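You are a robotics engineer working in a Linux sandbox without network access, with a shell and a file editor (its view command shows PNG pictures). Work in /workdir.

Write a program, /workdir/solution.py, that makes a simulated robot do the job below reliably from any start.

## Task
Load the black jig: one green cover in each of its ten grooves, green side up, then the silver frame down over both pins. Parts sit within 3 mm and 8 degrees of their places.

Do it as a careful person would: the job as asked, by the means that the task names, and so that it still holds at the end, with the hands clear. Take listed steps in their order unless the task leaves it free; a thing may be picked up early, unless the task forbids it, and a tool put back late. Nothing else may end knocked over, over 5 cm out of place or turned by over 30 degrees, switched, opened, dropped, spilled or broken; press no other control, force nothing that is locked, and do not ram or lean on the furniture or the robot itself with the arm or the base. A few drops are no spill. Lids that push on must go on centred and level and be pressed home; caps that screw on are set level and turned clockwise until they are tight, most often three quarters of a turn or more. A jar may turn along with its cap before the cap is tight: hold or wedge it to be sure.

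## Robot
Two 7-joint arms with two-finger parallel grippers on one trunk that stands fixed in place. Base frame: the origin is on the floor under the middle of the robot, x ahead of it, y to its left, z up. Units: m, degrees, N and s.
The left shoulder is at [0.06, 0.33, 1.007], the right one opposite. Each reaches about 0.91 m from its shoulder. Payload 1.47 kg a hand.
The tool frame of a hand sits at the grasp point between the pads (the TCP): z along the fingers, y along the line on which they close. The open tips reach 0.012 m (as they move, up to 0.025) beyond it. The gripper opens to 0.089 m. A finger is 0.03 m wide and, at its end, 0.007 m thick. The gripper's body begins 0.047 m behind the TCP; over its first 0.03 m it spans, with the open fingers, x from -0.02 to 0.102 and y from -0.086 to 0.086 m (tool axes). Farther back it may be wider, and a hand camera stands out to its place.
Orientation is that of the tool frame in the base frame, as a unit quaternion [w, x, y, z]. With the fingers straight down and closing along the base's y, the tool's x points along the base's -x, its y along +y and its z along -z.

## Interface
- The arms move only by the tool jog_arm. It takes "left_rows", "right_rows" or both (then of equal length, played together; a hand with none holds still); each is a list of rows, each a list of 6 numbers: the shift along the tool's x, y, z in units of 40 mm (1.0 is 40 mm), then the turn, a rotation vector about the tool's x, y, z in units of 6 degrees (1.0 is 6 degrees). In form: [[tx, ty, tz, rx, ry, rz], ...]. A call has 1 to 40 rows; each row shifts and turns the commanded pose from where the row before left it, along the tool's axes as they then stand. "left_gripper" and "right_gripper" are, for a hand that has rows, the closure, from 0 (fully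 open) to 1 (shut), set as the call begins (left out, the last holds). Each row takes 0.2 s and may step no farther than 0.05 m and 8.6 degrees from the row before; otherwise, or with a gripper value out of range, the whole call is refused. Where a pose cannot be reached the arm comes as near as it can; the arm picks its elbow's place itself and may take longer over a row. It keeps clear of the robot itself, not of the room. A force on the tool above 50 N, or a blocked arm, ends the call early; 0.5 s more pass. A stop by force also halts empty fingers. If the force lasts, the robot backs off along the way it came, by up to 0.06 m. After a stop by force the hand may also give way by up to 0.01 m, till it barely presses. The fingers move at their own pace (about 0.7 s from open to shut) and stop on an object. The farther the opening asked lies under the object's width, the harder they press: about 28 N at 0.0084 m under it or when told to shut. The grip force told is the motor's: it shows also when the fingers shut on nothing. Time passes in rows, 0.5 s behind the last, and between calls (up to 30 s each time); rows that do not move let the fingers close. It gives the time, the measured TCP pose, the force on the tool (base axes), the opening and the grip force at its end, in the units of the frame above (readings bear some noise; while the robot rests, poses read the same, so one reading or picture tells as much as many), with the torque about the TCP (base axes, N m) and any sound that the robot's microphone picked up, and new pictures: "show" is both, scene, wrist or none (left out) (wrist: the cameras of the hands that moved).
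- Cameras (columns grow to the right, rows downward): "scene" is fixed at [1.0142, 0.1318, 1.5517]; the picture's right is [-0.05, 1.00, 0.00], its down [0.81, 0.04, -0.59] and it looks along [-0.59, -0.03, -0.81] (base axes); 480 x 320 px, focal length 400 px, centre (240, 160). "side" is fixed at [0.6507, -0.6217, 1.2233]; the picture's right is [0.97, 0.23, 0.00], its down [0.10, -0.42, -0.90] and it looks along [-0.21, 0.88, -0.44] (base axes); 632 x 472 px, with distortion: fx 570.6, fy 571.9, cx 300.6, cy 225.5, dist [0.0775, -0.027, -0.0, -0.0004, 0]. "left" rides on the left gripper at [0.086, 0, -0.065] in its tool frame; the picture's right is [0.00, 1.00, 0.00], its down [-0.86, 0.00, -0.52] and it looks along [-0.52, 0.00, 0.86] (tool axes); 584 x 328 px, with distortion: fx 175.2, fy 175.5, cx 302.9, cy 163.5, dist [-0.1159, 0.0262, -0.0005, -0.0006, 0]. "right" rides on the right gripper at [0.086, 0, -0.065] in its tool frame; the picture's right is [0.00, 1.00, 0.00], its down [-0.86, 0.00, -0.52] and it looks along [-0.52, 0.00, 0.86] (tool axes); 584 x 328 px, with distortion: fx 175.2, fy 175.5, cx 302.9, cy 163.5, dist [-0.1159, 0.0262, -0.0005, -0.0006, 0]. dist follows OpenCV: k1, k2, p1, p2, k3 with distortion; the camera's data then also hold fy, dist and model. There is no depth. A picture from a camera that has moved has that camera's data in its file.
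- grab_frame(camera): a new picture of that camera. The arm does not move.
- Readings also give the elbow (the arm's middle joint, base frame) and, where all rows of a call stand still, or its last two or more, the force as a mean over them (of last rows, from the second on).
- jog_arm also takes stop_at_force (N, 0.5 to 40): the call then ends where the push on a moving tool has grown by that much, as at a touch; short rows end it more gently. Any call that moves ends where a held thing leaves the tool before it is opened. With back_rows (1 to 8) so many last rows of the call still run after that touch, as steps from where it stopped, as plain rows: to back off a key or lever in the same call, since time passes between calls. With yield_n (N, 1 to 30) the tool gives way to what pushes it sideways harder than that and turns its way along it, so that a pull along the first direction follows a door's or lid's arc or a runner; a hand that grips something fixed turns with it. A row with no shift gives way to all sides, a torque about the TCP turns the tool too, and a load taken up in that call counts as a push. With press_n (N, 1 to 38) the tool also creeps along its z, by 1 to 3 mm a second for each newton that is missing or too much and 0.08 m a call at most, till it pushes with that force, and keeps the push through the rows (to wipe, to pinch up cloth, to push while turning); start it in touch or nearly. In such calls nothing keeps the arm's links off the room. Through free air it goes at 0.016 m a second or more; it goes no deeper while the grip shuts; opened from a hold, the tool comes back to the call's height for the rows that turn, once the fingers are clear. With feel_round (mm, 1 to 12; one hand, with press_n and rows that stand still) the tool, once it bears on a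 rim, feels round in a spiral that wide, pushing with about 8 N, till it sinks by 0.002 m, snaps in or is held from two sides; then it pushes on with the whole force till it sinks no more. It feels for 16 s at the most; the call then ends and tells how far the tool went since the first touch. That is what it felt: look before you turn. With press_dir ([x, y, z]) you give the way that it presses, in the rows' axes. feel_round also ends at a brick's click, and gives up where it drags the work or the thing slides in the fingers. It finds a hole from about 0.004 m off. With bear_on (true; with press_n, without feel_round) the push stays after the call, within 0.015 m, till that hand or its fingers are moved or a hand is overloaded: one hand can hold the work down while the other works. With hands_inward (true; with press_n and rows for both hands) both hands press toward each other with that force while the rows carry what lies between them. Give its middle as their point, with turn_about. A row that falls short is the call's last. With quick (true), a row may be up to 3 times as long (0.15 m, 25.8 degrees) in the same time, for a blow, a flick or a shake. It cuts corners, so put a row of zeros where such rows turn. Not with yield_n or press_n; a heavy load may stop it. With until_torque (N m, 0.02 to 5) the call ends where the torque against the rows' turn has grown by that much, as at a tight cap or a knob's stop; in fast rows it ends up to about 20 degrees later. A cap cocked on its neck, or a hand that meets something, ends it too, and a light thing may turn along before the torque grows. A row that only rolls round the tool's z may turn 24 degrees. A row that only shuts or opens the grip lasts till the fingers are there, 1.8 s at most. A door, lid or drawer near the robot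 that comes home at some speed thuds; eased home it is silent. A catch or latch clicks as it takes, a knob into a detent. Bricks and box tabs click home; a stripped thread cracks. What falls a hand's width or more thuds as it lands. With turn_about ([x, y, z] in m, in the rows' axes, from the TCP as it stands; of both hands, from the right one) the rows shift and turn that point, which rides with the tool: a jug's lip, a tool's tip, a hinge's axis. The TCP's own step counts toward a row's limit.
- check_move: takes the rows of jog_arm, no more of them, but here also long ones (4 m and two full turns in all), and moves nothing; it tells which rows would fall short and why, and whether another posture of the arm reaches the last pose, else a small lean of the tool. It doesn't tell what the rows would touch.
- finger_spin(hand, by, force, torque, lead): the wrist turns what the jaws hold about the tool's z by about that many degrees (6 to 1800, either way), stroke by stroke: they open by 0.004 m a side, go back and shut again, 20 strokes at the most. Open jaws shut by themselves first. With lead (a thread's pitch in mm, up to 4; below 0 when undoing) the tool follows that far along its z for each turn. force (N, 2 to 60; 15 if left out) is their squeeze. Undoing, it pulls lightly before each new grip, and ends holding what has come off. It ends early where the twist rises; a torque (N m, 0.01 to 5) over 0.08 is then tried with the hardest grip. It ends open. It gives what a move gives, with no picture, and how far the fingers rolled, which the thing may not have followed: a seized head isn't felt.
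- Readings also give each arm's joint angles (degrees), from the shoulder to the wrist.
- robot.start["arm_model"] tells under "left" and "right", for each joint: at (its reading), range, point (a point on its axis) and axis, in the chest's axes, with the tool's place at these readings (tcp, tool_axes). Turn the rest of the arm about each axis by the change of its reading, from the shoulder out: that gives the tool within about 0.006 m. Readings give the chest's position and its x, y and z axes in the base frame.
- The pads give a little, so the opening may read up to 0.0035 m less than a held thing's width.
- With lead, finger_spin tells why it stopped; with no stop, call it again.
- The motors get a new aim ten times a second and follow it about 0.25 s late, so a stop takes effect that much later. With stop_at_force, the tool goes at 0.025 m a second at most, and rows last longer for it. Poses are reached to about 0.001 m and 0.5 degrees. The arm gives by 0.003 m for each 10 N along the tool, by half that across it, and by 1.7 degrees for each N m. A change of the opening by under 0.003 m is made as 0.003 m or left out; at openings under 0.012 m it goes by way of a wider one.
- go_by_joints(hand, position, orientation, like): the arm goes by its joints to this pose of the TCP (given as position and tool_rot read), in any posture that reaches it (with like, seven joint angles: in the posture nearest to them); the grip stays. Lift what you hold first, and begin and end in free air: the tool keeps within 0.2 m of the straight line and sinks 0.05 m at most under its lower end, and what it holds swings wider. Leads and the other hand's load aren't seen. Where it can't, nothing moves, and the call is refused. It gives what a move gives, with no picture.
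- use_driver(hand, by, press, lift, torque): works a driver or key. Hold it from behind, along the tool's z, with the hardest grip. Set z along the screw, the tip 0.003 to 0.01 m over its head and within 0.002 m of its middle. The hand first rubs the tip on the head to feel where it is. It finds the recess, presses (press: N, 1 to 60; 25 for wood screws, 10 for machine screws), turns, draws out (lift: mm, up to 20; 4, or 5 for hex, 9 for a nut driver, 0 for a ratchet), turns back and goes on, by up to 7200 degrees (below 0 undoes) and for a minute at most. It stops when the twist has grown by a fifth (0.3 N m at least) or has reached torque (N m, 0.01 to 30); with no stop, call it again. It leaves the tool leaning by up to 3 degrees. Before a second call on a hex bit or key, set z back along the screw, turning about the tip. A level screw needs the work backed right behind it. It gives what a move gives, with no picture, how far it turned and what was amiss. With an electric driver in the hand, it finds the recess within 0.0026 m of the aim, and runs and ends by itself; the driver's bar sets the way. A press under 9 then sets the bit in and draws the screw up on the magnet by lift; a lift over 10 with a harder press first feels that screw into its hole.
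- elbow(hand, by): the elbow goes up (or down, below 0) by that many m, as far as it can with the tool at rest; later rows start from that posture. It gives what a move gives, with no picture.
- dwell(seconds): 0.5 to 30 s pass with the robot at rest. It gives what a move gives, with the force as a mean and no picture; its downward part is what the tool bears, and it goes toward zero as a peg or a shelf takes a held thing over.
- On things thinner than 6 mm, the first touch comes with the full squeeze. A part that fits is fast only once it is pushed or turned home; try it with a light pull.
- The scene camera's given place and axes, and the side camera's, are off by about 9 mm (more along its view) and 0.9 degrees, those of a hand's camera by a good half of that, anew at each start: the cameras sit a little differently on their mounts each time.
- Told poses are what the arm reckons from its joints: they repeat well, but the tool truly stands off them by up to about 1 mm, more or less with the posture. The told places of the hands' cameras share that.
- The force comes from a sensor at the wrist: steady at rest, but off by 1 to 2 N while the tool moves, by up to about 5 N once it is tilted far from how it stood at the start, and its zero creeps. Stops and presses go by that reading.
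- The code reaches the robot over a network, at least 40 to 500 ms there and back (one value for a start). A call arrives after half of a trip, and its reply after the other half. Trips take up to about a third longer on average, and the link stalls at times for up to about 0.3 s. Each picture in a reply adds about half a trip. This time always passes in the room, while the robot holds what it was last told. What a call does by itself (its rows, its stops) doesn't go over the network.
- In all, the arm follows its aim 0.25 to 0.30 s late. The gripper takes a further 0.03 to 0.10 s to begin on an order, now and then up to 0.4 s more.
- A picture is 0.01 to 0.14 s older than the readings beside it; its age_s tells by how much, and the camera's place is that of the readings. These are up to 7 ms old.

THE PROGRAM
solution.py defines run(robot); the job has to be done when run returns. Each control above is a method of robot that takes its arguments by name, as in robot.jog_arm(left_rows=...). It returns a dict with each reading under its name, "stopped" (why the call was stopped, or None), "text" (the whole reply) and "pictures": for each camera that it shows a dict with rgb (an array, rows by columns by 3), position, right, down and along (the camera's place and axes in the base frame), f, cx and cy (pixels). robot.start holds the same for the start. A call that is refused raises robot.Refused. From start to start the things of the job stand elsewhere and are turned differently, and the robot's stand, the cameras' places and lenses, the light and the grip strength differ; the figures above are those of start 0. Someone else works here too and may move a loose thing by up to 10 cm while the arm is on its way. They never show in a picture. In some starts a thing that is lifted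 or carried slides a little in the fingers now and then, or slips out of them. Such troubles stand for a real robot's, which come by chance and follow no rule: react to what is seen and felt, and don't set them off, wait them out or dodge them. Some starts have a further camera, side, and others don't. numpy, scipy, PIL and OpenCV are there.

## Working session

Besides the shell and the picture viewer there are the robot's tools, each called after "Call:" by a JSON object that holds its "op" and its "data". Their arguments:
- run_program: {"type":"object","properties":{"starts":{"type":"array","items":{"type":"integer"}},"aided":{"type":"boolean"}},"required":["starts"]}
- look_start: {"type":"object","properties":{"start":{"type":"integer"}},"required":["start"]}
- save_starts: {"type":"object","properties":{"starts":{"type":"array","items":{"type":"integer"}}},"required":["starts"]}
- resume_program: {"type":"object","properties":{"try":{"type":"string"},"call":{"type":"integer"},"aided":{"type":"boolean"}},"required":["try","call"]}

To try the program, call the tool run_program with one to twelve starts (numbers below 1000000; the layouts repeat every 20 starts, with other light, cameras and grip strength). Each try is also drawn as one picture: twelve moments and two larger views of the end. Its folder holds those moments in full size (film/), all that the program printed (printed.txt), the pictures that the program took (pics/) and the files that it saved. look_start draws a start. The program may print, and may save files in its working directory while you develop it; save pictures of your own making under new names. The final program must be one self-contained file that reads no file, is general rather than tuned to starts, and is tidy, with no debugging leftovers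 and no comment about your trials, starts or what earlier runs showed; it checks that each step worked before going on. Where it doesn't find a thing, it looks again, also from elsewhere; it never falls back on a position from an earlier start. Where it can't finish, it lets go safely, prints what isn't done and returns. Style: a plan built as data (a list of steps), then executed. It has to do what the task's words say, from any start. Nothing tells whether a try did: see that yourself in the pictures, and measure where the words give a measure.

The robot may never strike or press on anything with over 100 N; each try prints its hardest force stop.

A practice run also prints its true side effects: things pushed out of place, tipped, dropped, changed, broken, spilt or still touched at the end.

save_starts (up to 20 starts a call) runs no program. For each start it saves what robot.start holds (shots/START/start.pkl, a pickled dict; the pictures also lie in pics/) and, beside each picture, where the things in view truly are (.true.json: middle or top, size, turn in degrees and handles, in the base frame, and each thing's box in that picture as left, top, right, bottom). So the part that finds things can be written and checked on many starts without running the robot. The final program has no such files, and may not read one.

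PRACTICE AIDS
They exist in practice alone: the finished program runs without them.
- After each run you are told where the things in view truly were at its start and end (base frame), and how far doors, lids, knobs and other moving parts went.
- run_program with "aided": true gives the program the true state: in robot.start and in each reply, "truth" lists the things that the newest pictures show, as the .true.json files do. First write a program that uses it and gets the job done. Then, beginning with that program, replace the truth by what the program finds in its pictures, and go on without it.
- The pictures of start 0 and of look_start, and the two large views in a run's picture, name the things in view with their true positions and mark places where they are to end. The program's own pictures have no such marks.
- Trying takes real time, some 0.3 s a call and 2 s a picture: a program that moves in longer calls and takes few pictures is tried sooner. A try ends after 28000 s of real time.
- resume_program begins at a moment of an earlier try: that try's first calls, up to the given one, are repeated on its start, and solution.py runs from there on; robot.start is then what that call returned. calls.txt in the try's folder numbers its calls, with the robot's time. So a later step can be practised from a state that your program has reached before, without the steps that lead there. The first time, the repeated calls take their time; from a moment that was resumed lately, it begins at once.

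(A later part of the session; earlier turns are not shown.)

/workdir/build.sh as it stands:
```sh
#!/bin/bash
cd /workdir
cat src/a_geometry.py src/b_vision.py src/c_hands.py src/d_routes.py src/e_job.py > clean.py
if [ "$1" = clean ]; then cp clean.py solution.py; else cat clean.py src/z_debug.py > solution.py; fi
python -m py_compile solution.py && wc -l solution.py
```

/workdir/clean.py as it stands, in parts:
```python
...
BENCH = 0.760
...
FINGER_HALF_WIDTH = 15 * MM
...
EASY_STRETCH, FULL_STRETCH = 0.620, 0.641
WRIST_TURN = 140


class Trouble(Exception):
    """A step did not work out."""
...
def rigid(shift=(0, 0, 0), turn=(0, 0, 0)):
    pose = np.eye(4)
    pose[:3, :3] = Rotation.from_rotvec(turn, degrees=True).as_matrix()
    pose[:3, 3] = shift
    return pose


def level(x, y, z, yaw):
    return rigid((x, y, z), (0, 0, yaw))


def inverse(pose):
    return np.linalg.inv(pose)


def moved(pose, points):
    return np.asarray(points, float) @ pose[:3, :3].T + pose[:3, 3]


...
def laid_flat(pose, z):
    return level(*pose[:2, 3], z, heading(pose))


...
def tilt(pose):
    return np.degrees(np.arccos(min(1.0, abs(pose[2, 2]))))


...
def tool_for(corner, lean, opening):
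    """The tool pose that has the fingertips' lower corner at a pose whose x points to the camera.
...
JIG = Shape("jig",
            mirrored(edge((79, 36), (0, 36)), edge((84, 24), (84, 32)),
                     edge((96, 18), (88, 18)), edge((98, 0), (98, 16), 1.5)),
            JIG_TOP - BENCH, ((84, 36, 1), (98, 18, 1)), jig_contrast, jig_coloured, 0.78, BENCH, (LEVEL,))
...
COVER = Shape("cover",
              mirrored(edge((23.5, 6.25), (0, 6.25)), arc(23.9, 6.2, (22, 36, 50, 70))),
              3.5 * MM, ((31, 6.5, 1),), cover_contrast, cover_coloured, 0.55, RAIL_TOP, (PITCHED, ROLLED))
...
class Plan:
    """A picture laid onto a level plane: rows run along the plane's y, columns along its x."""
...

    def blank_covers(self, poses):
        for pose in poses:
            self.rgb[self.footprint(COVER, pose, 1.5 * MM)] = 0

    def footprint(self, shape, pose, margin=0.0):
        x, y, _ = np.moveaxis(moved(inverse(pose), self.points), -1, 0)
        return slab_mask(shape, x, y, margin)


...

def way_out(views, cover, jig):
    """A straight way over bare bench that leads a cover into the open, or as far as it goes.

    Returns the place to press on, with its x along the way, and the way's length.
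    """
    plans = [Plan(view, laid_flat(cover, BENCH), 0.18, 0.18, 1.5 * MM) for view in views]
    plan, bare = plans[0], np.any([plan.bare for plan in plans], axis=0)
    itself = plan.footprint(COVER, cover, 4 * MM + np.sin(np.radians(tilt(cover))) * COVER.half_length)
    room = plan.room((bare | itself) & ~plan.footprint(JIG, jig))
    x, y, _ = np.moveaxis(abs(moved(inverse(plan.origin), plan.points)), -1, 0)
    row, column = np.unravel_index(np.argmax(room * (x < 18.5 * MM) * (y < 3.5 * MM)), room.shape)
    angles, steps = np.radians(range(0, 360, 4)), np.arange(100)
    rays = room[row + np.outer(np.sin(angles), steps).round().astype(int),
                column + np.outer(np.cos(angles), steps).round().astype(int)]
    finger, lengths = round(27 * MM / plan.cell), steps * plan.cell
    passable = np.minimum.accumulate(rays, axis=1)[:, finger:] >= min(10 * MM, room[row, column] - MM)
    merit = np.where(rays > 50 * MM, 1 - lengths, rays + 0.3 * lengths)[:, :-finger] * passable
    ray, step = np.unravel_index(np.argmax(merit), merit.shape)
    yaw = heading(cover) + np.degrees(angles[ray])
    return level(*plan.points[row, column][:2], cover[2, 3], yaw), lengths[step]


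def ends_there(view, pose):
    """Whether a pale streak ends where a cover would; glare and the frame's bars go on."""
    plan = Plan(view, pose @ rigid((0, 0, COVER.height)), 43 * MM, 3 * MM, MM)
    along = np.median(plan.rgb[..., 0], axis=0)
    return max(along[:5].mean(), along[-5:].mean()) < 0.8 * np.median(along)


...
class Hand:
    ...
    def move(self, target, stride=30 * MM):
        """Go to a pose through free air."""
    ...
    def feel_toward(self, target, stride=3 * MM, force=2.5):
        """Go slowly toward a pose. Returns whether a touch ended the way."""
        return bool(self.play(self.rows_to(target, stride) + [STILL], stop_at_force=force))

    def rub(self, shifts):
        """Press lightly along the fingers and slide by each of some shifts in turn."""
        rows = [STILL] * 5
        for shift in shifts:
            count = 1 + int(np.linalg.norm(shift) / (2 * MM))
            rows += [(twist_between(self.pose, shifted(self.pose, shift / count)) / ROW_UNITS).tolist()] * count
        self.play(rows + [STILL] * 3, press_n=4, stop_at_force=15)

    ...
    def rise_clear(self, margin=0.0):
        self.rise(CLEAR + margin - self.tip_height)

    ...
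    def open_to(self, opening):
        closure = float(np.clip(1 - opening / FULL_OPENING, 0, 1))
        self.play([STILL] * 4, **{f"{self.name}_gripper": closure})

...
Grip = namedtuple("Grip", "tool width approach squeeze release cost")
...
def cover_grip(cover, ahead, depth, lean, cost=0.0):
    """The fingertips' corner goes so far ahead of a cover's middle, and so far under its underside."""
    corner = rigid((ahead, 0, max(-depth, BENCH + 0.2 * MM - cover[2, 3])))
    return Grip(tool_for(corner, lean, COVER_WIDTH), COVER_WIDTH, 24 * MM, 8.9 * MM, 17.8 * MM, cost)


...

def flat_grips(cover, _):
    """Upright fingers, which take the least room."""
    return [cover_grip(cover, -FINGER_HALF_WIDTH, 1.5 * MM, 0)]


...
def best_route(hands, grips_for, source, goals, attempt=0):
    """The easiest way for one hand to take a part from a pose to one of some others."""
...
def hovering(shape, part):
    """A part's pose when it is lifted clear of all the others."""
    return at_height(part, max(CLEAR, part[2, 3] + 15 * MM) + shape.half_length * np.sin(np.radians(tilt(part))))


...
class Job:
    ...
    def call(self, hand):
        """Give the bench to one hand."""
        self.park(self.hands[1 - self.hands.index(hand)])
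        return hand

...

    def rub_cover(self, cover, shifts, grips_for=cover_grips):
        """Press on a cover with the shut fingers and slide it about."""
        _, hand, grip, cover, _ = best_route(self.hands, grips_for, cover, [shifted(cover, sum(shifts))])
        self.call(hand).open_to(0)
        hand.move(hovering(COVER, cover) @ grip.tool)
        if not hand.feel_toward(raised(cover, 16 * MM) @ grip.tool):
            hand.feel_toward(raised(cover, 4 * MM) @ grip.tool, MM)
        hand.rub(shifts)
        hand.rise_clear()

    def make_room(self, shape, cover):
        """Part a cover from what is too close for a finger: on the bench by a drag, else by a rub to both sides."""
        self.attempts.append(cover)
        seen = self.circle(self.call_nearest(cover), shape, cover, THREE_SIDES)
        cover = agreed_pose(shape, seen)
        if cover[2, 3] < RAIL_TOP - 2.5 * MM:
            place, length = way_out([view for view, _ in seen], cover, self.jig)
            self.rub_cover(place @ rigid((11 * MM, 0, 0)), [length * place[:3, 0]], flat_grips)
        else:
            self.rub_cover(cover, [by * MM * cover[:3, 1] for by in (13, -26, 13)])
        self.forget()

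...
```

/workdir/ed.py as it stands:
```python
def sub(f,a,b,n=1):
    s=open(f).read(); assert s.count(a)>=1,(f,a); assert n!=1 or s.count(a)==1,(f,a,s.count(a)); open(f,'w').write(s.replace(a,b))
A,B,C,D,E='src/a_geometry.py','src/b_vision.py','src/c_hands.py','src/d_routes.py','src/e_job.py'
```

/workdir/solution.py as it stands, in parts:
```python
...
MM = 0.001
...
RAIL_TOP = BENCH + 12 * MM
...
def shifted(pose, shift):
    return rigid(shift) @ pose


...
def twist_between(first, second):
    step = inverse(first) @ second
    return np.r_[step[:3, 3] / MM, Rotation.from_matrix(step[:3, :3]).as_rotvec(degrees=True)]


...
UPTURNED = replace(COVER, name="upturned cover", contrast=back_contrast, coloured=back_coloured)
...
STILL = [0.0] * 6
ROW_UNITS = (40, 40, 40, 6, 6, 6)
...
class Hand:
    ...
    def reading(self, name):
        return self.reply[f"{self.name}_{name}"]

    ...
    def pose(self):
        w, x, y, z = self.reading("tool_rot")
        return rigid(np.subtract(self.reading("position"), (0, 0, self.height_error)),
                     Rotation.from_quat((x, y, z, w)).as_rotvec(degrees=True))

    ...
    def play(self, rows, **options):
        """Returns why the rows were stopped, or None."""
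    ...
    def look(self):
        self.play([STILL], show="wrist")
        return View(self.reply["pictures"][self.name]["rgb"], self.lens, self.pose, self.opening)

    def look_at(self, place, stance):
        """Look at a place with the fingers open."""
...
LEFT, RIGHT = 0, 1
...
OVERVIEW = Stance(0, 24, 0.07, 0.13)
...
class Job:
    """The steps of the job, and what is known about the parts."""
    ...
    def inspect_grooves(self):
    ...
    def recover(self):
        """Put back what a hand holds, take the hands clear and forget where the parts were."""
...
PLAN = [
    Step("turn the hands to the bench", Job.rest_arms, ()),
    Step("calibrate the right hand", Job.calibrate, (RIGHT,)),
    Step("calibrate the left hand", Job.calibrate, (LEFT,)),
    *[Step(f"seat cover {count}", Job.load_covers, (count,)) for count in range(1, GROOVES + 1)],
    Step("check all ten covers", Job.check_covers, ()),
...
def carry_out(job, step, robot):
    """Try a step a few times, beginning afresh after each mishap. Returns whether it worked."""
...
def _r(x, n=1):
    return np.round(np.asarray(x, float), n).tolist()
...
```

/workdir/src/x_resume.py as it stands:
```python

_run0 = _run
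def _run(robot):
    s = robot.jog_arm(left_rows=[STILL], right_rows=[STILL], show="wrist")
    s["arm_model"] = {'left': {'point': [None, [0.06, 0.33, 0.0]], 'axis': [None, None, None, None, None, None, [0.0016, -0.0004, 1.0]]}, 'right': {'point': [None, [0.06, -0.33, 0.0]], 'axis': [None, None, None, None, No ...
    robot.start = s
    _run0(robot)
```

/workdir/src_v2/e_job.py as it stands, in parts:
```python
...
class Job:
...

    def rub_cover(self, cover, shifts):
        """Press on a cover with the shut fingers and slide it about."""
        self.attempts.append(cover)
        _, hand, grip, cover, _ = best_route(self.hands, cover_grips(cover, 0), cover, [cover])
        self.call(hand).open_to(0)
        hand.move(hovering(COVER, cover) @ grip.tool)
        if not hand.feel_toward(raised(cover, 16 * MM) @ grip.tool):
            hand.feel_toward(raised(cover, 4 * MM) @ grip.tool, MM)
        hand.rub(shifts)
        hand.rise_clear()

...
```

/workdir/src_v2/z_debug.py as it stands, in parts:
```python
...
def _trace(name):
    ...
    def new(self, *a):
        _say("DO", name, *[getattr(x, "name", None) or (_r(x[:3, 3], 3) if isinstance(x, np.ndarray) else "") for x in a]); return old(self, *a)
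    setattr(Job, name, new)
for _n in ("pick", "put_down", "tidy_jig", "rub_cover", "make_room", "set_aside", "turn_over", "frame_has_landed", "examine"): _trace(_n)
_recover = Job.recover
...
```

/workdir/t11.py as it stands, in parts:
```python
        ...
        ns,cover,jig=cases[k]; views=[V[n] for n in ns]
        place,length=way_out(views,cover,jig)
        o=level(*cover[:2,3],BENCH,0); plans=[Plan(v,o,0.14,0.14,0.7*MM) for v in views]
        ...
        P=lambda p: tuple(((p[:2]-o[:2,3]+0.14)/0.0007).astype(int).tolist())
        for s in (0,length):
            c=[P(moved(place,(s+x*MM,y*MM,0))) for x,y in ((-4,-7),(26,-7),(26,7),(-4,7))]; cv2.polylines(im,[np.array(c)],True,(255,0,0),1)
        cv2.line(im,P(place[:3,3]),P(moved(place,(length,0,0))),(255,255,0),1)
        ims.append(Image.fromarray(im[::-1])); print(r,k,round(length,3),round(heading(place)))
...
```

```bash
cd /workdir; wc -l runs/021_start36/calls.txt; head -2 runs/021_start36/calls.txt; awk '$2+0>885 && $2+0<930' runs/021_start36/calls.txt; awk '$2+0>1045 && $2+0<1090' runs/022_start39/calls.txt; grep -A6 "c157\] DO rub" runs/022_start39/debug.txt | cut -c1-160
```

```text
828 runs/021_start36/calls.txt
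1 6.1 s jog_arm
2 12.1 s jog_arm
452 887.9 s jog_arm
453 888.8 s jog_arm
454 890.4 s jog_arm
455 893.8 s jog_arm
456 895.9 s jog_arm
457 900.9 s jog_arm
458 903.6 s jog_arm
459 906.7 s jog_arm
460 915.4 s jog_arm
461 921.8 s jog_arm
462 923.5 s jog_arm
463 924.7 s jog_arm
464 929.2 s jog_arm
456 1047.4 s jog_arm
457 1048.3 s jog_arm
458 1050.9 s jog_arm
459 1055.8 s jog_arm
460 1058.8 s jog_arm
461 1062.1 s jog_arm
462 1067.6 s jog_arm
463 1069.4 s jog_arm
464 1071.7 s jog_arm
465 1074.8 s jog_arm
466 1075.8 s jog_arm
467 1079.9 s jog_arm
468 1080.8 s jog_arm
469 1085.3 s jog_arm
470 1086.3 s jog_arm
[1048s c157] DO rub_cover [0.618, 0.392, 0.757]  
[1076s c166] look 56 left look_at [0.458, 0.281, 0.95] yaw -0 lean 24 w 0.0883 F 0.2 [70.0, -49.0, -56.0, 149.0, -62.0, 53.0, 52.0] elbow [0.03, 0.53, 1.22]
[1081s c168] look 57 left look_at [0.597, 0.28, 0.826] yaw -5 lean 18 w 0.0883 F 0.0 [118.0, -44.0, -109.0, 123.0, -69.0, 40.0, 46.0] elbow [0.2, 0.5, 1.21]
[1081s c168]    fit follow_jig jig v 57 [0.6515, 0.275, 0.76] 84.5 tilt 0.0 moved [-0.15, -0.14, -0.0, -0.0, 0.0, -0.02] s0.61 v1.00 err [0.5, -1.0, -0.0] -0.5 
[1086s c170] look 58 left look_at [0.598, 0.02, 0.95] yaw -0 lean 24 w 0.0883 F 0.2 [157.0, -38.0, -108.0, 102.0, -63.0, 59.0, 70.0] elbow [0.26, 0.36, 1.23]
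[1096s c173] look 59 right look_at [0.44, -0.02, 0.951] yaw -0 lean 24 w 0.0887 F 0.0 [-51.0, -70.0, 75.0, 127.0, 66.0, 65.0, 0.0] elbow [-0.07, -0.09, 1.12]
[1101s c175] look 60 right look_at [0.599, -0.24, 0.952] yaw 0 lean 24 w 0.0887 F 0.1 [-89.0, -55.0, 83.0, 121.0, 69.0, 57.0, -33.0] elbow [0.11, -0.09, 1.18]
```

```bash
cd /workdir; cat > src/x_rub.py <<'E'

def _run(robot):
    job = Job(robot); hand = job.hands[RIGHT]; hand.height_error = 0
    def lies(tag):
        hand.look()
        print(tag, _r(hand.pose[:3, 3], 4), hand.reading("ft_force"), [(t["centre"], t["yaw"], t["tilt"]) for t in hand.reply["truth"] if t["name"] in ("green cover",) and t["centre"][2] < 0.772], [t["centre"] for t in hand.reply["truth"] if "jig" in t["name"]])
    lies("start")
    hand.play([STILL] * 5, press_n=4); print(hand.reply["text"][:700]); lies("pressed")
    d = np.array([0.05, 1, 0]) * 2 * MM
    for k in range(5):
        row = (twist_between(hand.pose, shifted(hand.pose, d)) / ROW_UNITS).tolist()
        hand.play([row] * 6 + [STILL], press_n=4, **({"stop_at_force": 15} if k % 2 else {})); lies(f"drag {k}")
E
./build.sh; cat src/x_rub.py src/x_resume.py >> solution.py
```

```text
1494 solution.py
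```

Call:
{"op": "resume_program", "data": {"try": "021_start36", "call": 459, "aided": true}}

```text
start 36: the program ran to its end; ended at 926 s after 14 calls; force stops 0; side effects: none; picture: runs/023_start36/film.png
truly, at the start (base frame, m): black grooved jig middle [0.589, 0.001, 0.777], turned -84.0 degrees; green cover middle [0.487, 0.125, 0.774], turned -4.0 degrees; green cover middle [0.482, 0.085, 0.774], turned -2.0 degrees; green cover middle [0.479, 0.045, 0.774], turned -2.0 degrees; green cover middle [0.477, 0.004, 0.774], turned -4.0 degrees; green cover middle [0.473, -0.036, 0.774], turned -7.0 degrees; green cover middle [0.472, -0.076, 0.774], turned -4.0 degrees; green cover middle [0.468, -0.116, 0.774], turned -2.0 degrees; green cover middle [0.465, -0.154, 0.774], turned -5.0 degrees; green cover middle [0.462, -0.195, 0.774], turned -6.0 degrees; green cover middle [0.46, -0.235, 0.774], turned -7.0 degrees; hold-down frame middle [0.61, -0.231, 0.764], turned 61.0 degrees; ribbed cover rest middle [0.473, -0.055, 0.766], turned -95.0 degrees; plastic cover middle [0.698, 0.28, 0.776], turned -90.0 degrees; hand roller middle [0.71, 0.062, 0.772], turned -90.0 degrees; press lever middle [0.809, -0.22, 1.078], turned to -0.0 degrees (shut 0.0, open 80.0)
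truly, at the end (base frame, m): black grooved jig middle [0.59, 0.001, 0.777], turned -85.0 degrees; green cover middle [0.524, 0.059, 0.765], turned -67.0 degrees; green cover middle [0.584, 0.068, 0.776], turned 5.0 degrees; green cover middle [0.586, 0.053, 0.776], turned 5.0 degrees; green cover middle [0.587, 0.038, 0.776], turned 5.0 degrees; green cover middle [0.588, 0.024, 0.776], turned 5.0 degrees; green cover middle [0.59, 0.009, 0.776], turned 5.0 degrees; green cover middle [0.592, -0.005, 0.776], turned 5.0 degrees; green cover middle [0.592, -0.021, 0.776], turned 5.0 degrees; green cover middle [0.593, -0.035, 0.776], turned 6.0 degrees; green cover middle [0.595, -0.05, 0.776], turned 5.0 degrees; hold-down frame middle [0.622, -0.258, 0.764], turned 62.0 degrees; ribbed cover rest middle [0.473, -0.055, 0.766], turned -95.0 degrees; hand roller middle [0.71, 0.062, 0.772], turned -90.0 degrees; roller wheel middle [0.71, 0.0, 0.775], turned to 0.4 degrees (shut 0.0, open 360.0); plastic cover middle [0.698, 0.28, 0.776], turned -90.0 degrees
truly, parts that move: press lever turns from 0 (shut) to 80 (open) degrees: -0 at the start, -0 to -0 on the way, -0 at the end; roller wheel turns from 0 (shut) to 360 (open) degrees: 0.4 at the start, 0.4 to 0.4 on the way, 0.4 at the end; clear key slides from 0 (shut) to 2 (open) mm: -0 at the start, -0 to -0 on the way, -0 at the end; press ram slides from 0 (shut) to 28 (open) mm: 0 at the start, 0 to 0 on the way, 0 at the end
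start [0.5313, 0.0525, 0.792] [0.0, 0.6, -0.4] [([0.526, 0.056, 0.765], -62.0, 8)] [[0.589, 0.001, 0.777]]
time_s: 910.3
left_position: [0.3634, 0.4997, 1.0117]
left_tool_rot: [0.002, 1.0, 0.001, -0.001]
left_ft_force: [-0.1, 0.2, -0.7]
left_mean force: [-0.06, 0.21, -0.73]
left_moment: [-0.03, -0.02, -0.02]
left_gripper_width: 0.0889
left_grasp_force: 0.0
left_joint angles: [-56.4, -27.5, 22.7, 133.5, 10.8, 72.7, -39.3]
left_elbow: [0.0261, 0.2421, 1.2889]
right_position: [0.5317, 0.0528, 0.7917]
right_tool_rot: [-0.001, 0.733, 0.681, -0.001]
right_ft_force: [-2.0, -1.3, 5.6]
right_mean force: [-1.61, -0.81, 4.1]
right_moment: [-0.17, 0.06, -0.02]
right_gripper_width: 0.0
right_grasp_force: 20.9
right_joint angles: [28.9, 39.0, 12.4, 92.5, -10.0, 49.7, -40.7]
right_elbow: [0.251, -0.212, 1.203]

pressed [0.5317, 0.0528, 0.7917] [-2.0, -1.2, 5.5] [([0.526, 0.056, 0.765], -63.0, 8)] [[0.589, 0.001, 0.777]]
drag 0 [0.5329, 0.0638, 0.7918] [0.4, -1.8, 3.5] [([0.526, 0.056, 0.765], -63.0, 9)] [[0.589, 0.001, 0.777]]
drag 1 [0.5335, 0.0764, 0.7916] [1.3, -0.2, 2.1] [([0.526, 0.059, 0.766], -63.0, 24)] [[0.59, 0.001, 0.777]]
drag 2 [0.5335, 0.0883, 0.7859] [-0.2, 0.8, -0.3] [([0.524, 0.059, 0.765], -67.0, 10)] [[0.59, 0.001, 0.777]]
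drag 3 [0.5356, 0.0991, 0.7847] [-0.1, -3.3, 3.8] [([0.524, 0.059, 0.765], -67.0, 10)] [[0.59, 0.001, 0.777]]
drag 4 [0.5352, 0.1118, 0.7847] [0.2, -2.6, 2.9] [([0.524, 0.059, 0.765], -67.0, 10)] [[0.59, 0.001, 0.777]]
```

```bash
cd /workdir; python - <<'E'
from ed import *
s=open(B).read()
a=s.index("def way_out("); b=s.index("def ends_there(")
s=s[:a]+'''def way_out(views, cover, jig):
    """A straight push over bare bench that takes a cover into the open, or as far as it goes.

    Returns the place at which the shut fingers begin it, and their shift.
    """
    plans = [Plan(view, laid_flat(cover, BENCH), 0.18, 0.18, 1.5 * MM) for view in views]
    plan, bare = plans[0], np.any([plan.bare for plan in plans], axis=0)
    itself = plan.footprint(COVER, cover, 4 * MM + np.sin(np.radians(tilt(cover))) * COVER.half_length)
    room = plan.room((bare | itself) & ~plan.footprint(JIG, jig))
    steps, pushes = np.arange(0, 0.2, plan.cell), []
    for angle, aside, (turn, clearance) in itertools.product(range(0, 360, 6), (0, -0.5, 0.5), PUSHING_FACES):
        behind = COVER.half_length * abs(np.cos(np.radians(angle))) + 32 * MM
        line = plan.origin @ rigid(turn=(0, 0, angle)) @ rigid((-behind, aside * clearance, 0))
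        rooms = room[plan.cells_of(moved(line, np.outer(steps, (1, 0, 0))))]
        merit = np.where(rooms > 50 * MM, 1 - steps, rooms + 0.3 * steps) + clearance * (3 - abs(aside))
        merit *= (np.minimum.accumulate(rooms) >= clearance) * (steps > behind + 25 * MM)
        pushes.append((merit.max(), line @ level(8 * MM, 0, 0, turn), (steps[merit.argmax()] - 30 * MM) * line[:3, 0]))
    merit, start, shift = max(pushes, key=lambda push: push[0])
    if merit == 0:
        raise Trouble("there is no room to push the cover")
    return start, shift


'''+s[b:]
open(B,'w').write(s)
sub(B,'''    def blank_covers(self, poses):''','''    def cells_of(self, points):
        x, y, _ = (moved(inverse(self.origin), points) / self.cell).round().astype(int).T
        return y + self.seen.shape[0] // 2, x + self.seen.shape[1] // 2

    def blank_covers(self, poses):''')
sub(A,"WRIST_TURN = 140\n","WRIST_TURN = 140\n# The shut fingers push with their broad or their narrow side: their turn, and the room that they need.\nPUSHING_FACES = (90, 17 * MM), (0, 9 * MM)\n")
sub(D,'''def flat_grips(cover, _):
    """Upright fingers, which take the least room."""
    return [cover_grip(cover, -FINGER_HALF_WIDTH, 1.5 * MM, 0)]
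''','''def pushing_grips(*_):
    """Shut and upright fingers, just above a place."""
    return [Grip(tool_for(rigid((-FINGER_HALF_WIDTH, 0, MM)), 0, 0), 0, 0, 0, 0, 0)]
''')
sub(E,"def rub_cover(self, cover, shifts, grips_for=cover_grips):","def rub_cover(self, cover, shifts):")
sub(E,"best_route(self.hands, grips_for, cover, [shifted(cover, sum(shifts))])","best_route(self.hands, cover_grips, cover, [cover])")
sub(E,'''    def make_room(self, shape, cover):
        """Part a cover from what is too close for a finger: on the bench by a drag, else by a rub to both sides."""''','''    def push_cover(self, start, shift):
        _, hand, grip, start, _ = best_route(self.hands, pushing_grips, start, [shifted(start, shift)])
        self.call(hand).open_to(0)
        hand.move(hovering(COVER, start) @ grip.tool)
        hand.feel_toward(start @ grip.tool)
        if hand.tip_height < BENCH + 3 * MM:
            hand.feel_toward(shifted(hand.pose, shift), force=6)
        hand.rise_clear()

    def make_room(self, shape, cover):
        """Part a cover from what is too close for a finger: on the bench by a push, else by a rub."""''')
sub(E,'''            place, length = way_out([view for view, _ in seen], cover, self.jig)
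            self.rub_cover(place @ rigid((11 * MM, 0, 0)), [length * place[:3, 0]], flat_grips)
''','''            self.push_cover(*way_out([view for view, _ in seen], cover, self.jig))
''')
sub('src/z_debug.py','"rub_cover", ','"rub_cover", "push_cover", ')
sub('src/z_debug.py','(_r(x[:3, 3], 3) if isinstance(x, np.ndarray) else "")','(_r(x[:3, 3] if x.ndim == 2 else x, 3) if isinstance(x, np.ndarray) else "")')
s=open('t11.py').read()
s=s.replace("place,length=way_out(views,cover,jig)","place,shift=way_out(views,cover,jig); length=np.linalg.norm(shift)")
s=s.replace("for s in (0,length):","for s in (0*shift,shift):").replace("P(moved(place,(s+x*MM,y*MM,0))) for x,y in ((-4,-7),(26,-7),(26,7),(-4,7))","P(s+moved(place,(x*MM,y*MM,0))) for x,y in ((-15,-7),(15,-7),(15,7),(-15,7))").replace("P(moved(place,(length,0,0)))","P(place[:3,3]+shift)")
open('t11.py','w').write(s)
E
./build.sh; time python t11.py
```

```text
1509 solution.py
020_start36 0 0.153 82
020_start36 4 0.153 83
020_start36 6 0.14 78
020_start36 7 0.13 80
020_start39 0 0.077 156
020_start39 4 0.093 60
020_start37 0 0.138 -180
020_start37 2 0.09 175
real	0m9.759s
user	0m8.060s
sys	0m1.768s
```

View /workdir/m.png

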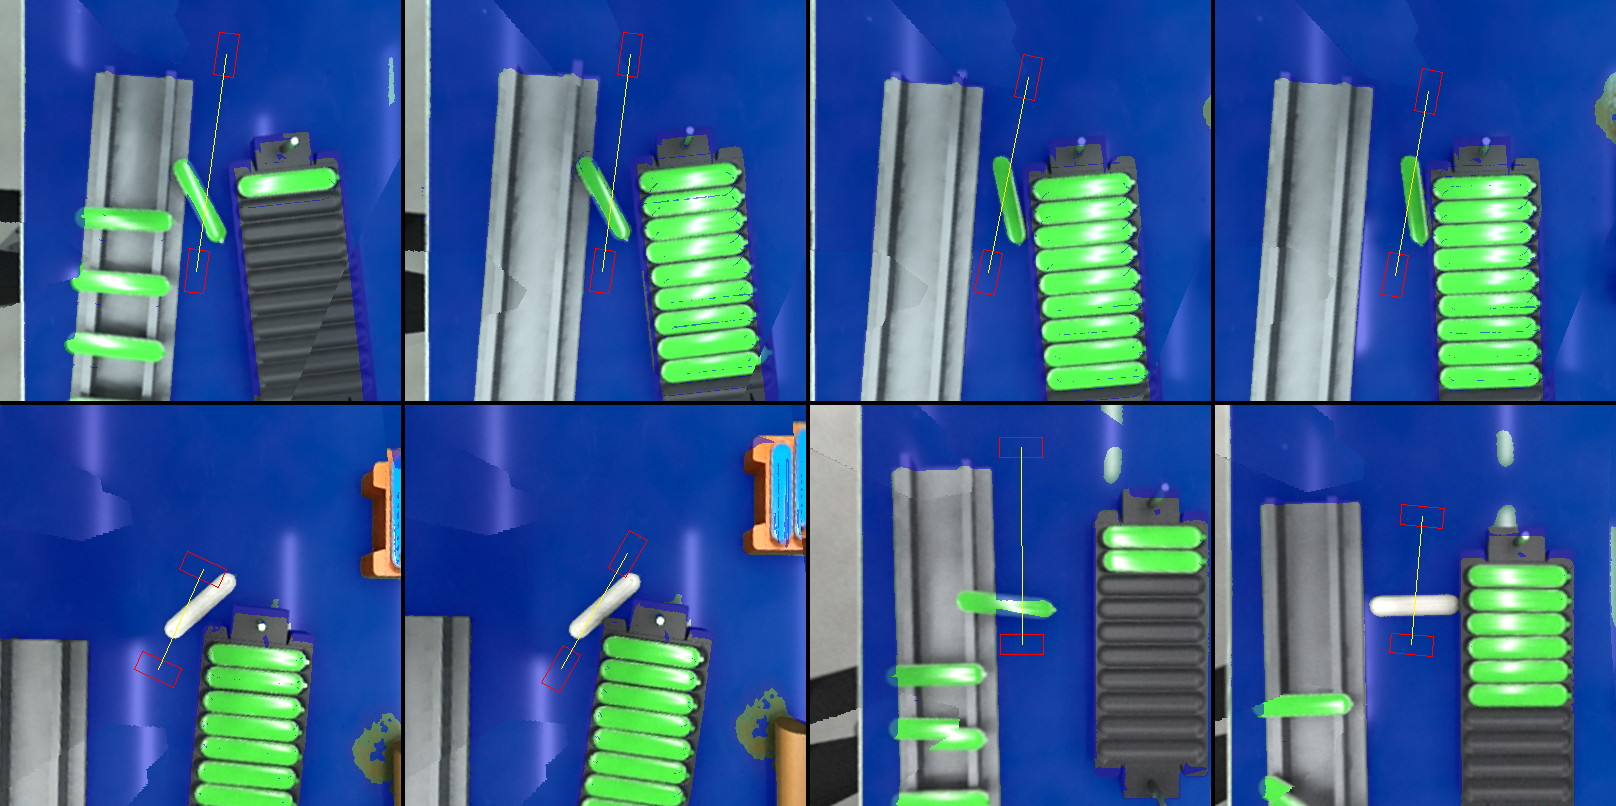

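```bash
cd /workdir; cat > src/x_rub.py <<'E'

def _run(robot):
    job = Job(robot); [carry_out(job, s, robot) for s in PLAN[:3]]
    hand = job.hands[LEFT]
    def lies():
        job.inspect_grooves(); job.call(hand).look_at(job.jig, OVERVIEW)
        T = [t for t in hand.reply["truth"] if t["name"] == "green cover" and t["centre"][2] < 0.772]
        print([(t["centre"], t["yaw"], t["tilt"]) for t in T], [(t["centre"], t["yaw"]) for t in hand.reply["truth"] if "jig" in t["name"] or "rest" in t["name"]])
        return (UPTURNED if T[0]["tilt"] > 90 else COVER), level(*T[0]["centre"][:2], RAIL_TOP, T[0]["yaw"])
    for k in range(2):
        try:
            job.make_room(*lies())
        except Trouble as e:
            print(e); job.recover()
    lies()
E
./build.sh; cat src/x_rub.py src/x_resume.py >> solution.py
```

```text
1509 solution.py
```

Call:
{"op": "resume_program", "data": {"try": "020_start36", "call": 350, "aided": true}}

```text
start 36: the program ran to its end; ended at 882 s after 98 calls; force stops 0; side effects: none; picture: runs/024_start36/film.png
truly, at the start (base frame, m): black grooved jig middle [0.589, 0.001, 0.777], turned -84.0 degrees; green cover middle [0.487, 0.125, 0.774], turned -4.0 degrees; green cover middle [0.482, 0.085, 0.774], turned -2.0 degrees; green cover middle [0.479, 0.045, 0.774], turned -2.0 degrees; green cover middle [0.477, 0.004, 0.774], turned -4.0 degrees; green cover middle [0.473, -0.036, 0.774], turned -7.0 degrees; green cover middle [0.472, -0.076, 0.774], turned -4.0 degrees; green cover middle [0.468, -0.116, 0.774], turned -2.0 degrees; green cover middle [0.465, -0.154, 0.774], turned -5.0 degrees; green cover middle [0.462, -0.195, 0.774], turned -6.0 degrees; green cover middle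 [0.46, -0.235, 0.774], turned -7.0 degrees; hold-down frame middle [0.61, -0.231, 0.764], turned 61.0 degrees; ribbed cover rest middle [0.473, -0.055, 0.766], turned -95.0 degrees; plastic cover middle [0.698, 0.28, 0.776], turned -90.0 degrees; hand roller middle [0.71, 0.062, 0.772], turned -90.0 degrees; press lever middle [0.809, -0.22, 1.078], turned to -0.0 degrees (shut 0.0, open 80.0)
truly, at the end (base frame, m): black grooved jig middle [0.596, 0.001, 0.777], turned -89.0 degrees; green cover middle [0.576, 0.169, 0.762], turned -107.0 degrees; green cover middle [0.594, 0.068, 0.776], turned 1.0 degrees; green cover middle [0.595, 0.053, 0.776], turned 1.0 degrees; green cover middle [0.595, 0.038, 0.776], turned 1.0 degrees; green cover middle [0.594, 0.024, 0.776], turned 2.0 degrees; green cover middle [0.596, 0.009, 0.776], turned 1.0 degrees; green cover middle [0.598, -0.006, 0.776], turned 1.0 degrees; green cover middle [0.596, -0.02, 0.776], turned 1.0 degrees; green cover middle [0.597, -0.035, 0.776], turned 2.0 degrees; green cover middle [0.598, -0.05, 0.776], turned 1.0 degrees; hold-down frame middle [0.622, -0.258, 0.764], turned 62.0 degrees; ribbed cover rest middle [0.473, -0.055, 0.766], turned -95.0 degrees; roller wheel middle [0.71, 0.0, 0.775], turned to 0.4 degrees (shut 0.0, open 360.0); hand roller middle [0.71, 0.062, 0.772], turned -90.0 degrees; clear key middle [0.81, 0.078, 0.786], slid to -0.0 (shut 0.0, open 0.002)
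truly, parts that move: press lever turns from 0 (shut) to 80 (open) degrees: -0 at the start, -0 to -0 on the way, -0 at the end; roller wheel turns from 0 (shut) to 360 (open) degrees: 0.4 at the start, 0.4 to 0.4 on the way, 0.4 at the end; clear key slides from 0 (shut) to 2 (open) mm: -0 at the start, -0 to -0 on the way, -0 at the end; press ram slides from 0 (shut) to 28 (open) mm: 0 at the start, 0 to 0 on the way, 0 at the end
[([0.526, 0.056, 0.765], -62.0, 8)] [([0.589, 0.001, 0.777], -84.0), ([0.473, -0.055, 0.766], -95.0)]
[([0.547, 0.08, 0.762], -107.0, 0)] [([0.594, 0.001, 0.777], -87.0), ([0.473, -0.055, 0.766], -95.0)]
[([0.576, 0.169, 0.762], -107.0, 0)] [([0.596, 0.001, 0.777], -89.0), ([0.473, -0.055, 0.766], -95.0)]
```

Call:
{"op": "resume_program", "data": {"try": "020_start39", "call": 298, "aided": true}}

```text
start 39: the program ran to its end; ended at 771 s after 91 calls; force stops 0; side effects: none; picture: runs/025_start39/film.png
truly, at the start (base frame, m): black grooved jig middle [0.651, 0.276, 0.777], turned -95.0 degrees; green cover middle [0.507, 0.333, 0.774], turned 0.0 degrees; green cover middle [0.505, 0.294, 0.774], turned 2.0 degrees; green cover middle [0.505, 0.253, 0.774], turned 2.0 degrees; green cover middle [0.505, 0.212, 0.774], turned -1.0 degrees; green cover middle [0.504, 0.172, 0.774], turned -3.0 degrees; green cover middle [0.505, 0.132, 0.774], turned -1.0 degrees; green cover middle [0.504, 0.092, 0.774], turned 2.0 degrees; green cover middle [0.504, 0.053, 0.774], turned -1.0 degrees; green cover middle [0.503, 0.013, 0.774], turned -2.0 degrees; green cover middle [0.504, -0.028, 0.774], turned -3.0 degrees; hold-down frame middle [0.679, -0.085, 0.764], turned -85.0 degrees; ribbed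 cover rest middle [0.505, 0.153, 0.766], turned -91.0 degrees; plastic cover middle [0.748, 0.43, 0.776], turned -90.0 degrees; plastic cover middle [0.763, 0.43, 0.776], turned -90.0 degrees; press lever middle [0.859, -0.07, 1.078], turned to -0.0 degrees (shut 0.0, open 80.0)
truly, at the end (base frame, m): black grooved jig middle [0.651, 0.276, 0.777], turned -95.0 degrees; green cover middle [0.627, 0.395, 0.762], turned 47.0 degrees; green cover middle [0.657, 0.342, 0.776], turned -5.0 degrees; green cover middle [0.656, 0.328, 0.776], turned -5.0 degrees; green cover middle [0.654, 0.312, 0.776], turned -5.0 degrees; green cover middle [0.653, 0.298, 0.776], turned -5.0 degrees; green cover middle [0.653, 0.283, 0.776], turned -6.0 degrees; green cover middle [0.651, 0.268, 0.776], turned -5.0 degrees; green cover middle [0.649, 0.254, 0.776], turned -6.0 degrees; green cover middle [0.648, 0.239, 0.776], turned -6.0 degrees; green cover middle [0.647, 0.225, 0.776], turned -5.0 degrees; hold-down frame middle [0.679, -0.085, 0.764], turned -85.0 degrees; ribbed cover rest middle [0.505, 0.153, 0.766], turned -91.0 degrees; hand roller middle [0.76, 0.212, 0.772], turned -90.0 degrees; roller wheel middle [0.76, 0.15, 0.775], turned to 0.4 degrees (shut 0.0, open 360.0); plastic cover middle [0.748, 0.43, 0.776], turned -90.0 degrees
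truly, parts that move: press lever turns from 0 (shut) to 80 (open) degrees: -0 at the start, -0 to -0 on the way, -0 at the end; roller wheel turns from 0 (shut) to 360 (open) degrees: 0.4 at the start, 0.4 to 0.4 on the way, 0.4 at the end; clear key slides from 0 (shut) to 2 (open) mm: -0 at the start, -0 to -0 on the way, -0 at the end; press ram slides from 0 (shut) to 28 (open) mm: 0 at the start, 0 to 0 on the way, 0 at the end
[([0.619, 0.374, 0.762], 42.0, 180)] [([0.651, 0.276, 0.777], -95.0), ([0.505, 0.153, 0.766], -91.0)]
[([0.623, 0.38, 0.762], 41.0, 180)] [([0.651, 0.276, 0.777], -95.0), ([0.505, 0.153, 0.766], -91.0)]
[([0.627, 0.395, 0.762], 47.0, 180)] [([0.651, 0.276, 0.777], -95.0), ([0.505, 0.153, 0.766], -91.0)]
```

```bash
cd /workdir && ls && wc -l src/*.py && cat build.sh && cat src/a_geometry.py
```

```text
__pycache__
ba0.py
body.py
build.sh
cam0.py
clean.py
clean_t.py
dbg.py
ed.py
ev.sh
inj.sh
lib0.py
m.png
m_hand.png
m_scene.png
mont.py
pics
runs
shots
solution.py
src
src_v1
src_v2
start0
summ.py
t1.py
t10.py
t11.py
t2.py
t3.py
t4.py
t5.py
t6.py
t7.py
t8.py
t9.py
t_col.py
t_jig.py
t_route.py
t_sc.py
t_vis.py
tr.sh
  158 src/a_geometry.py
  487 src/b_vision.py
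  149 src/c_hands.py
   78 src/d_routes.py
  559 src/e_job.py
   26 src/x_drop.py
   18 src/x_flip.py
   26 src/x_inject.py
   15 src/x_pins.py
    7 src/x_resume.py
   15 src/x_rub.py
   78 src/z_debug.py
 1616 total
#!/bin/bash
cd /workdir
cat src/a_geometry.py src/b_vision.py src/c_hands.py src/d_routes.py src/e_job.py > clean.py
if [ "$1" = clean ]; then cp clean.py solution.py; else cat clean.py src/z_debug.py > solution.py; fi
python -m py_compile solution.py && wc -l solution.py
"""Load the black jig: a green cover into each of its ten grooves, then the frame over both pins.

Everything is found with the hand cameras, by fitting the outlines of the parts to the pictures.
Poses are 4 x 4 matrices, lengths are in metres and angles in degrees.
"""
import itertools
from collections import namedtuple
from dataclasses import dataclass, replace
from typing import Callable

import cv2
import numpy as np
from scipy.spatial.transform import Rotation

MM = 0.001

# Heights. Each hand feels for the bench and then reckons it to be at BENCH.
BENCH = 0.760
RAIL_TOP = BENCH + 12 * MM
JIG_TOP = BENCH + 15 * MM
COVER_SEAT = BENCH + 13 * MM
FRAME_SEAT = BENCH + 18 * MM  # the top of the seated covers
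PIN_TOP = BENCH + 35 * MM
CLEAR = PIN_TOP + 8 * MM

# The parts. A part's pose is that of the middle of its underside, with x along its length.
GROOVES = 10
GROOVE_PITCH = 14.8 * MM
COVER_WIDTH = 13.2 * MM
FRAME_WIDTH, FRAME_HEIGHT = 56 * MM, 8 * MM
FRAME_END_BAR, FRAME_SIDE_BAR = 20 * MM, 12 * MM
PIN_PLACE = 88 * MM

# The robot.
FULL_OPENING = 0.0888
FINGER_HALF_WIDTH = 15 * MM
WRIST_BEHIND, WRIST_ASIDE = 0.247, 0.076
EASY_STRETCH, FULL_STRETCH = 0.620, 0.641
WRIST_TURN = 140
# The shut fingers push with their broad or their narrow side: their turn, and the room that they need.
PUSHING_FACES = (90, 17 * MM), (0, 9 * MM)


class Trouble(Exception):
    """A step did not work out."""


# ---------------------------------------------------------------- geometry

def rigid(shift=(0, 0, 0), turn=(0, 0, 0)):
    pose = np.eye(4)
    pose[:3, :3] = Rotation.from_rotvec(turn, degrees=True).as_matrix()
    pose[:3, 3] = shift
    return pose


def level(x, y, z, yaw):
    return rigid((x, y, z), (0, 0, yaw))


def inverse(pose):
    return np.linalg.inv(pose)


def moved(pose, points):
    return np.asarray(points, float) @ pose[:3, :3].T + pose[:3, 3]


def shifted(pose, shift):
    return rigid(shift) @ pose


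def raised(pose, by):
    return shifted(pose, (0, 0, by))


def at_height(pose, z):
    return raised(pose, z - pose[2, 3])


def heading(pose):
    """The direction that the pose's x has, or had before a lean about its y."""
    side = pose[:2, 1] * np.sign(pose[2, 2])
    return np.degrees(np.arctan2(-side[0], side[1]))


def laid_flat(pose, z):
    return level(*pose[:2, 3], z, heading(pose))


def wrapped(angle, period=360):
    return (angle + period / 2) % period - period / 2


def tilt(pose):
    return np.degrees(np.arccos(min(1.0, abs(pose[2, 2]))))


def roll(pose):
    """How far the pose's y points upward."""
    return np.degrees(np.arcsin(np.clip(pose[2, 1], -1, 1)))


def twisted(pose, twist):
    """The pose after a shift (mm) and a turn (degrees) in its own axes."""
    return pose @ rigid(twist[:3] * MM, twist[3:])


def twist_between(first, second):
    step = inverse(first) @ second
    return np.r_[step[:3, 3] / MM, Rotation.from_matrix(step[:3, :3]).as_rotvec(degrees=True)]


def is_near(first, second, distance, angle):
    twist = twist_between(first, second)
    return np.linalg.norm(twist[:3]) * MM <= distance and np.linalg.norm(twist[3:]) <= angle


def apart(first, second):
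    """The distance between two poses, seen from above."""
    return np.linalg.norm(first[:2, 3] - second[:2, 3])


def both_ways(pose):
    return [pose, pose @ rigid(turn=(0, 0, 180))]


def turned_like(pose, other):
    return max(both_ways(pose), key=lambda way: way[:3, 0] @ other[:3, 0])


def box(xs, ys, zs):
    return np.array(list(itertools.product(xs, ys, zs)), float)


def tip_reach(opening):
    """How far the fingertips stand beyond the TCP: the fingers swing on links."""
    link = 55 * MM
    return 25.5 * MM - link + np.sqrt(link ** 2 - (opening / 2 - 9 * MM) ** 2)


def tool_for(corner, lean, opening):
    """The tool pose that has the fingertips' lower corner at a pose whose x points to the camera.

    A lean raises the camera.
    """
    return (corner @ rigid(turn=(180, 0, 0)) @ rigid(turn=(0, lean, 0))
            @ rigid((FINGER_HALF_WIDTH, 0, -tip_reach(opening))))


def tip_height(tool, opening):
    return moved(tool, box((-FINGER_HALF_WIDTH, FINGER_HALF_WIDTH), (0,), (tip_reach(opening),)))[:, 2].min()


def groove_pose(jig, number):
    return jig @ level((number - (GROOVES - 1) / 2) * GROOVE_PITCH, 0, COVER_SEAT - BENCH, 90)
```

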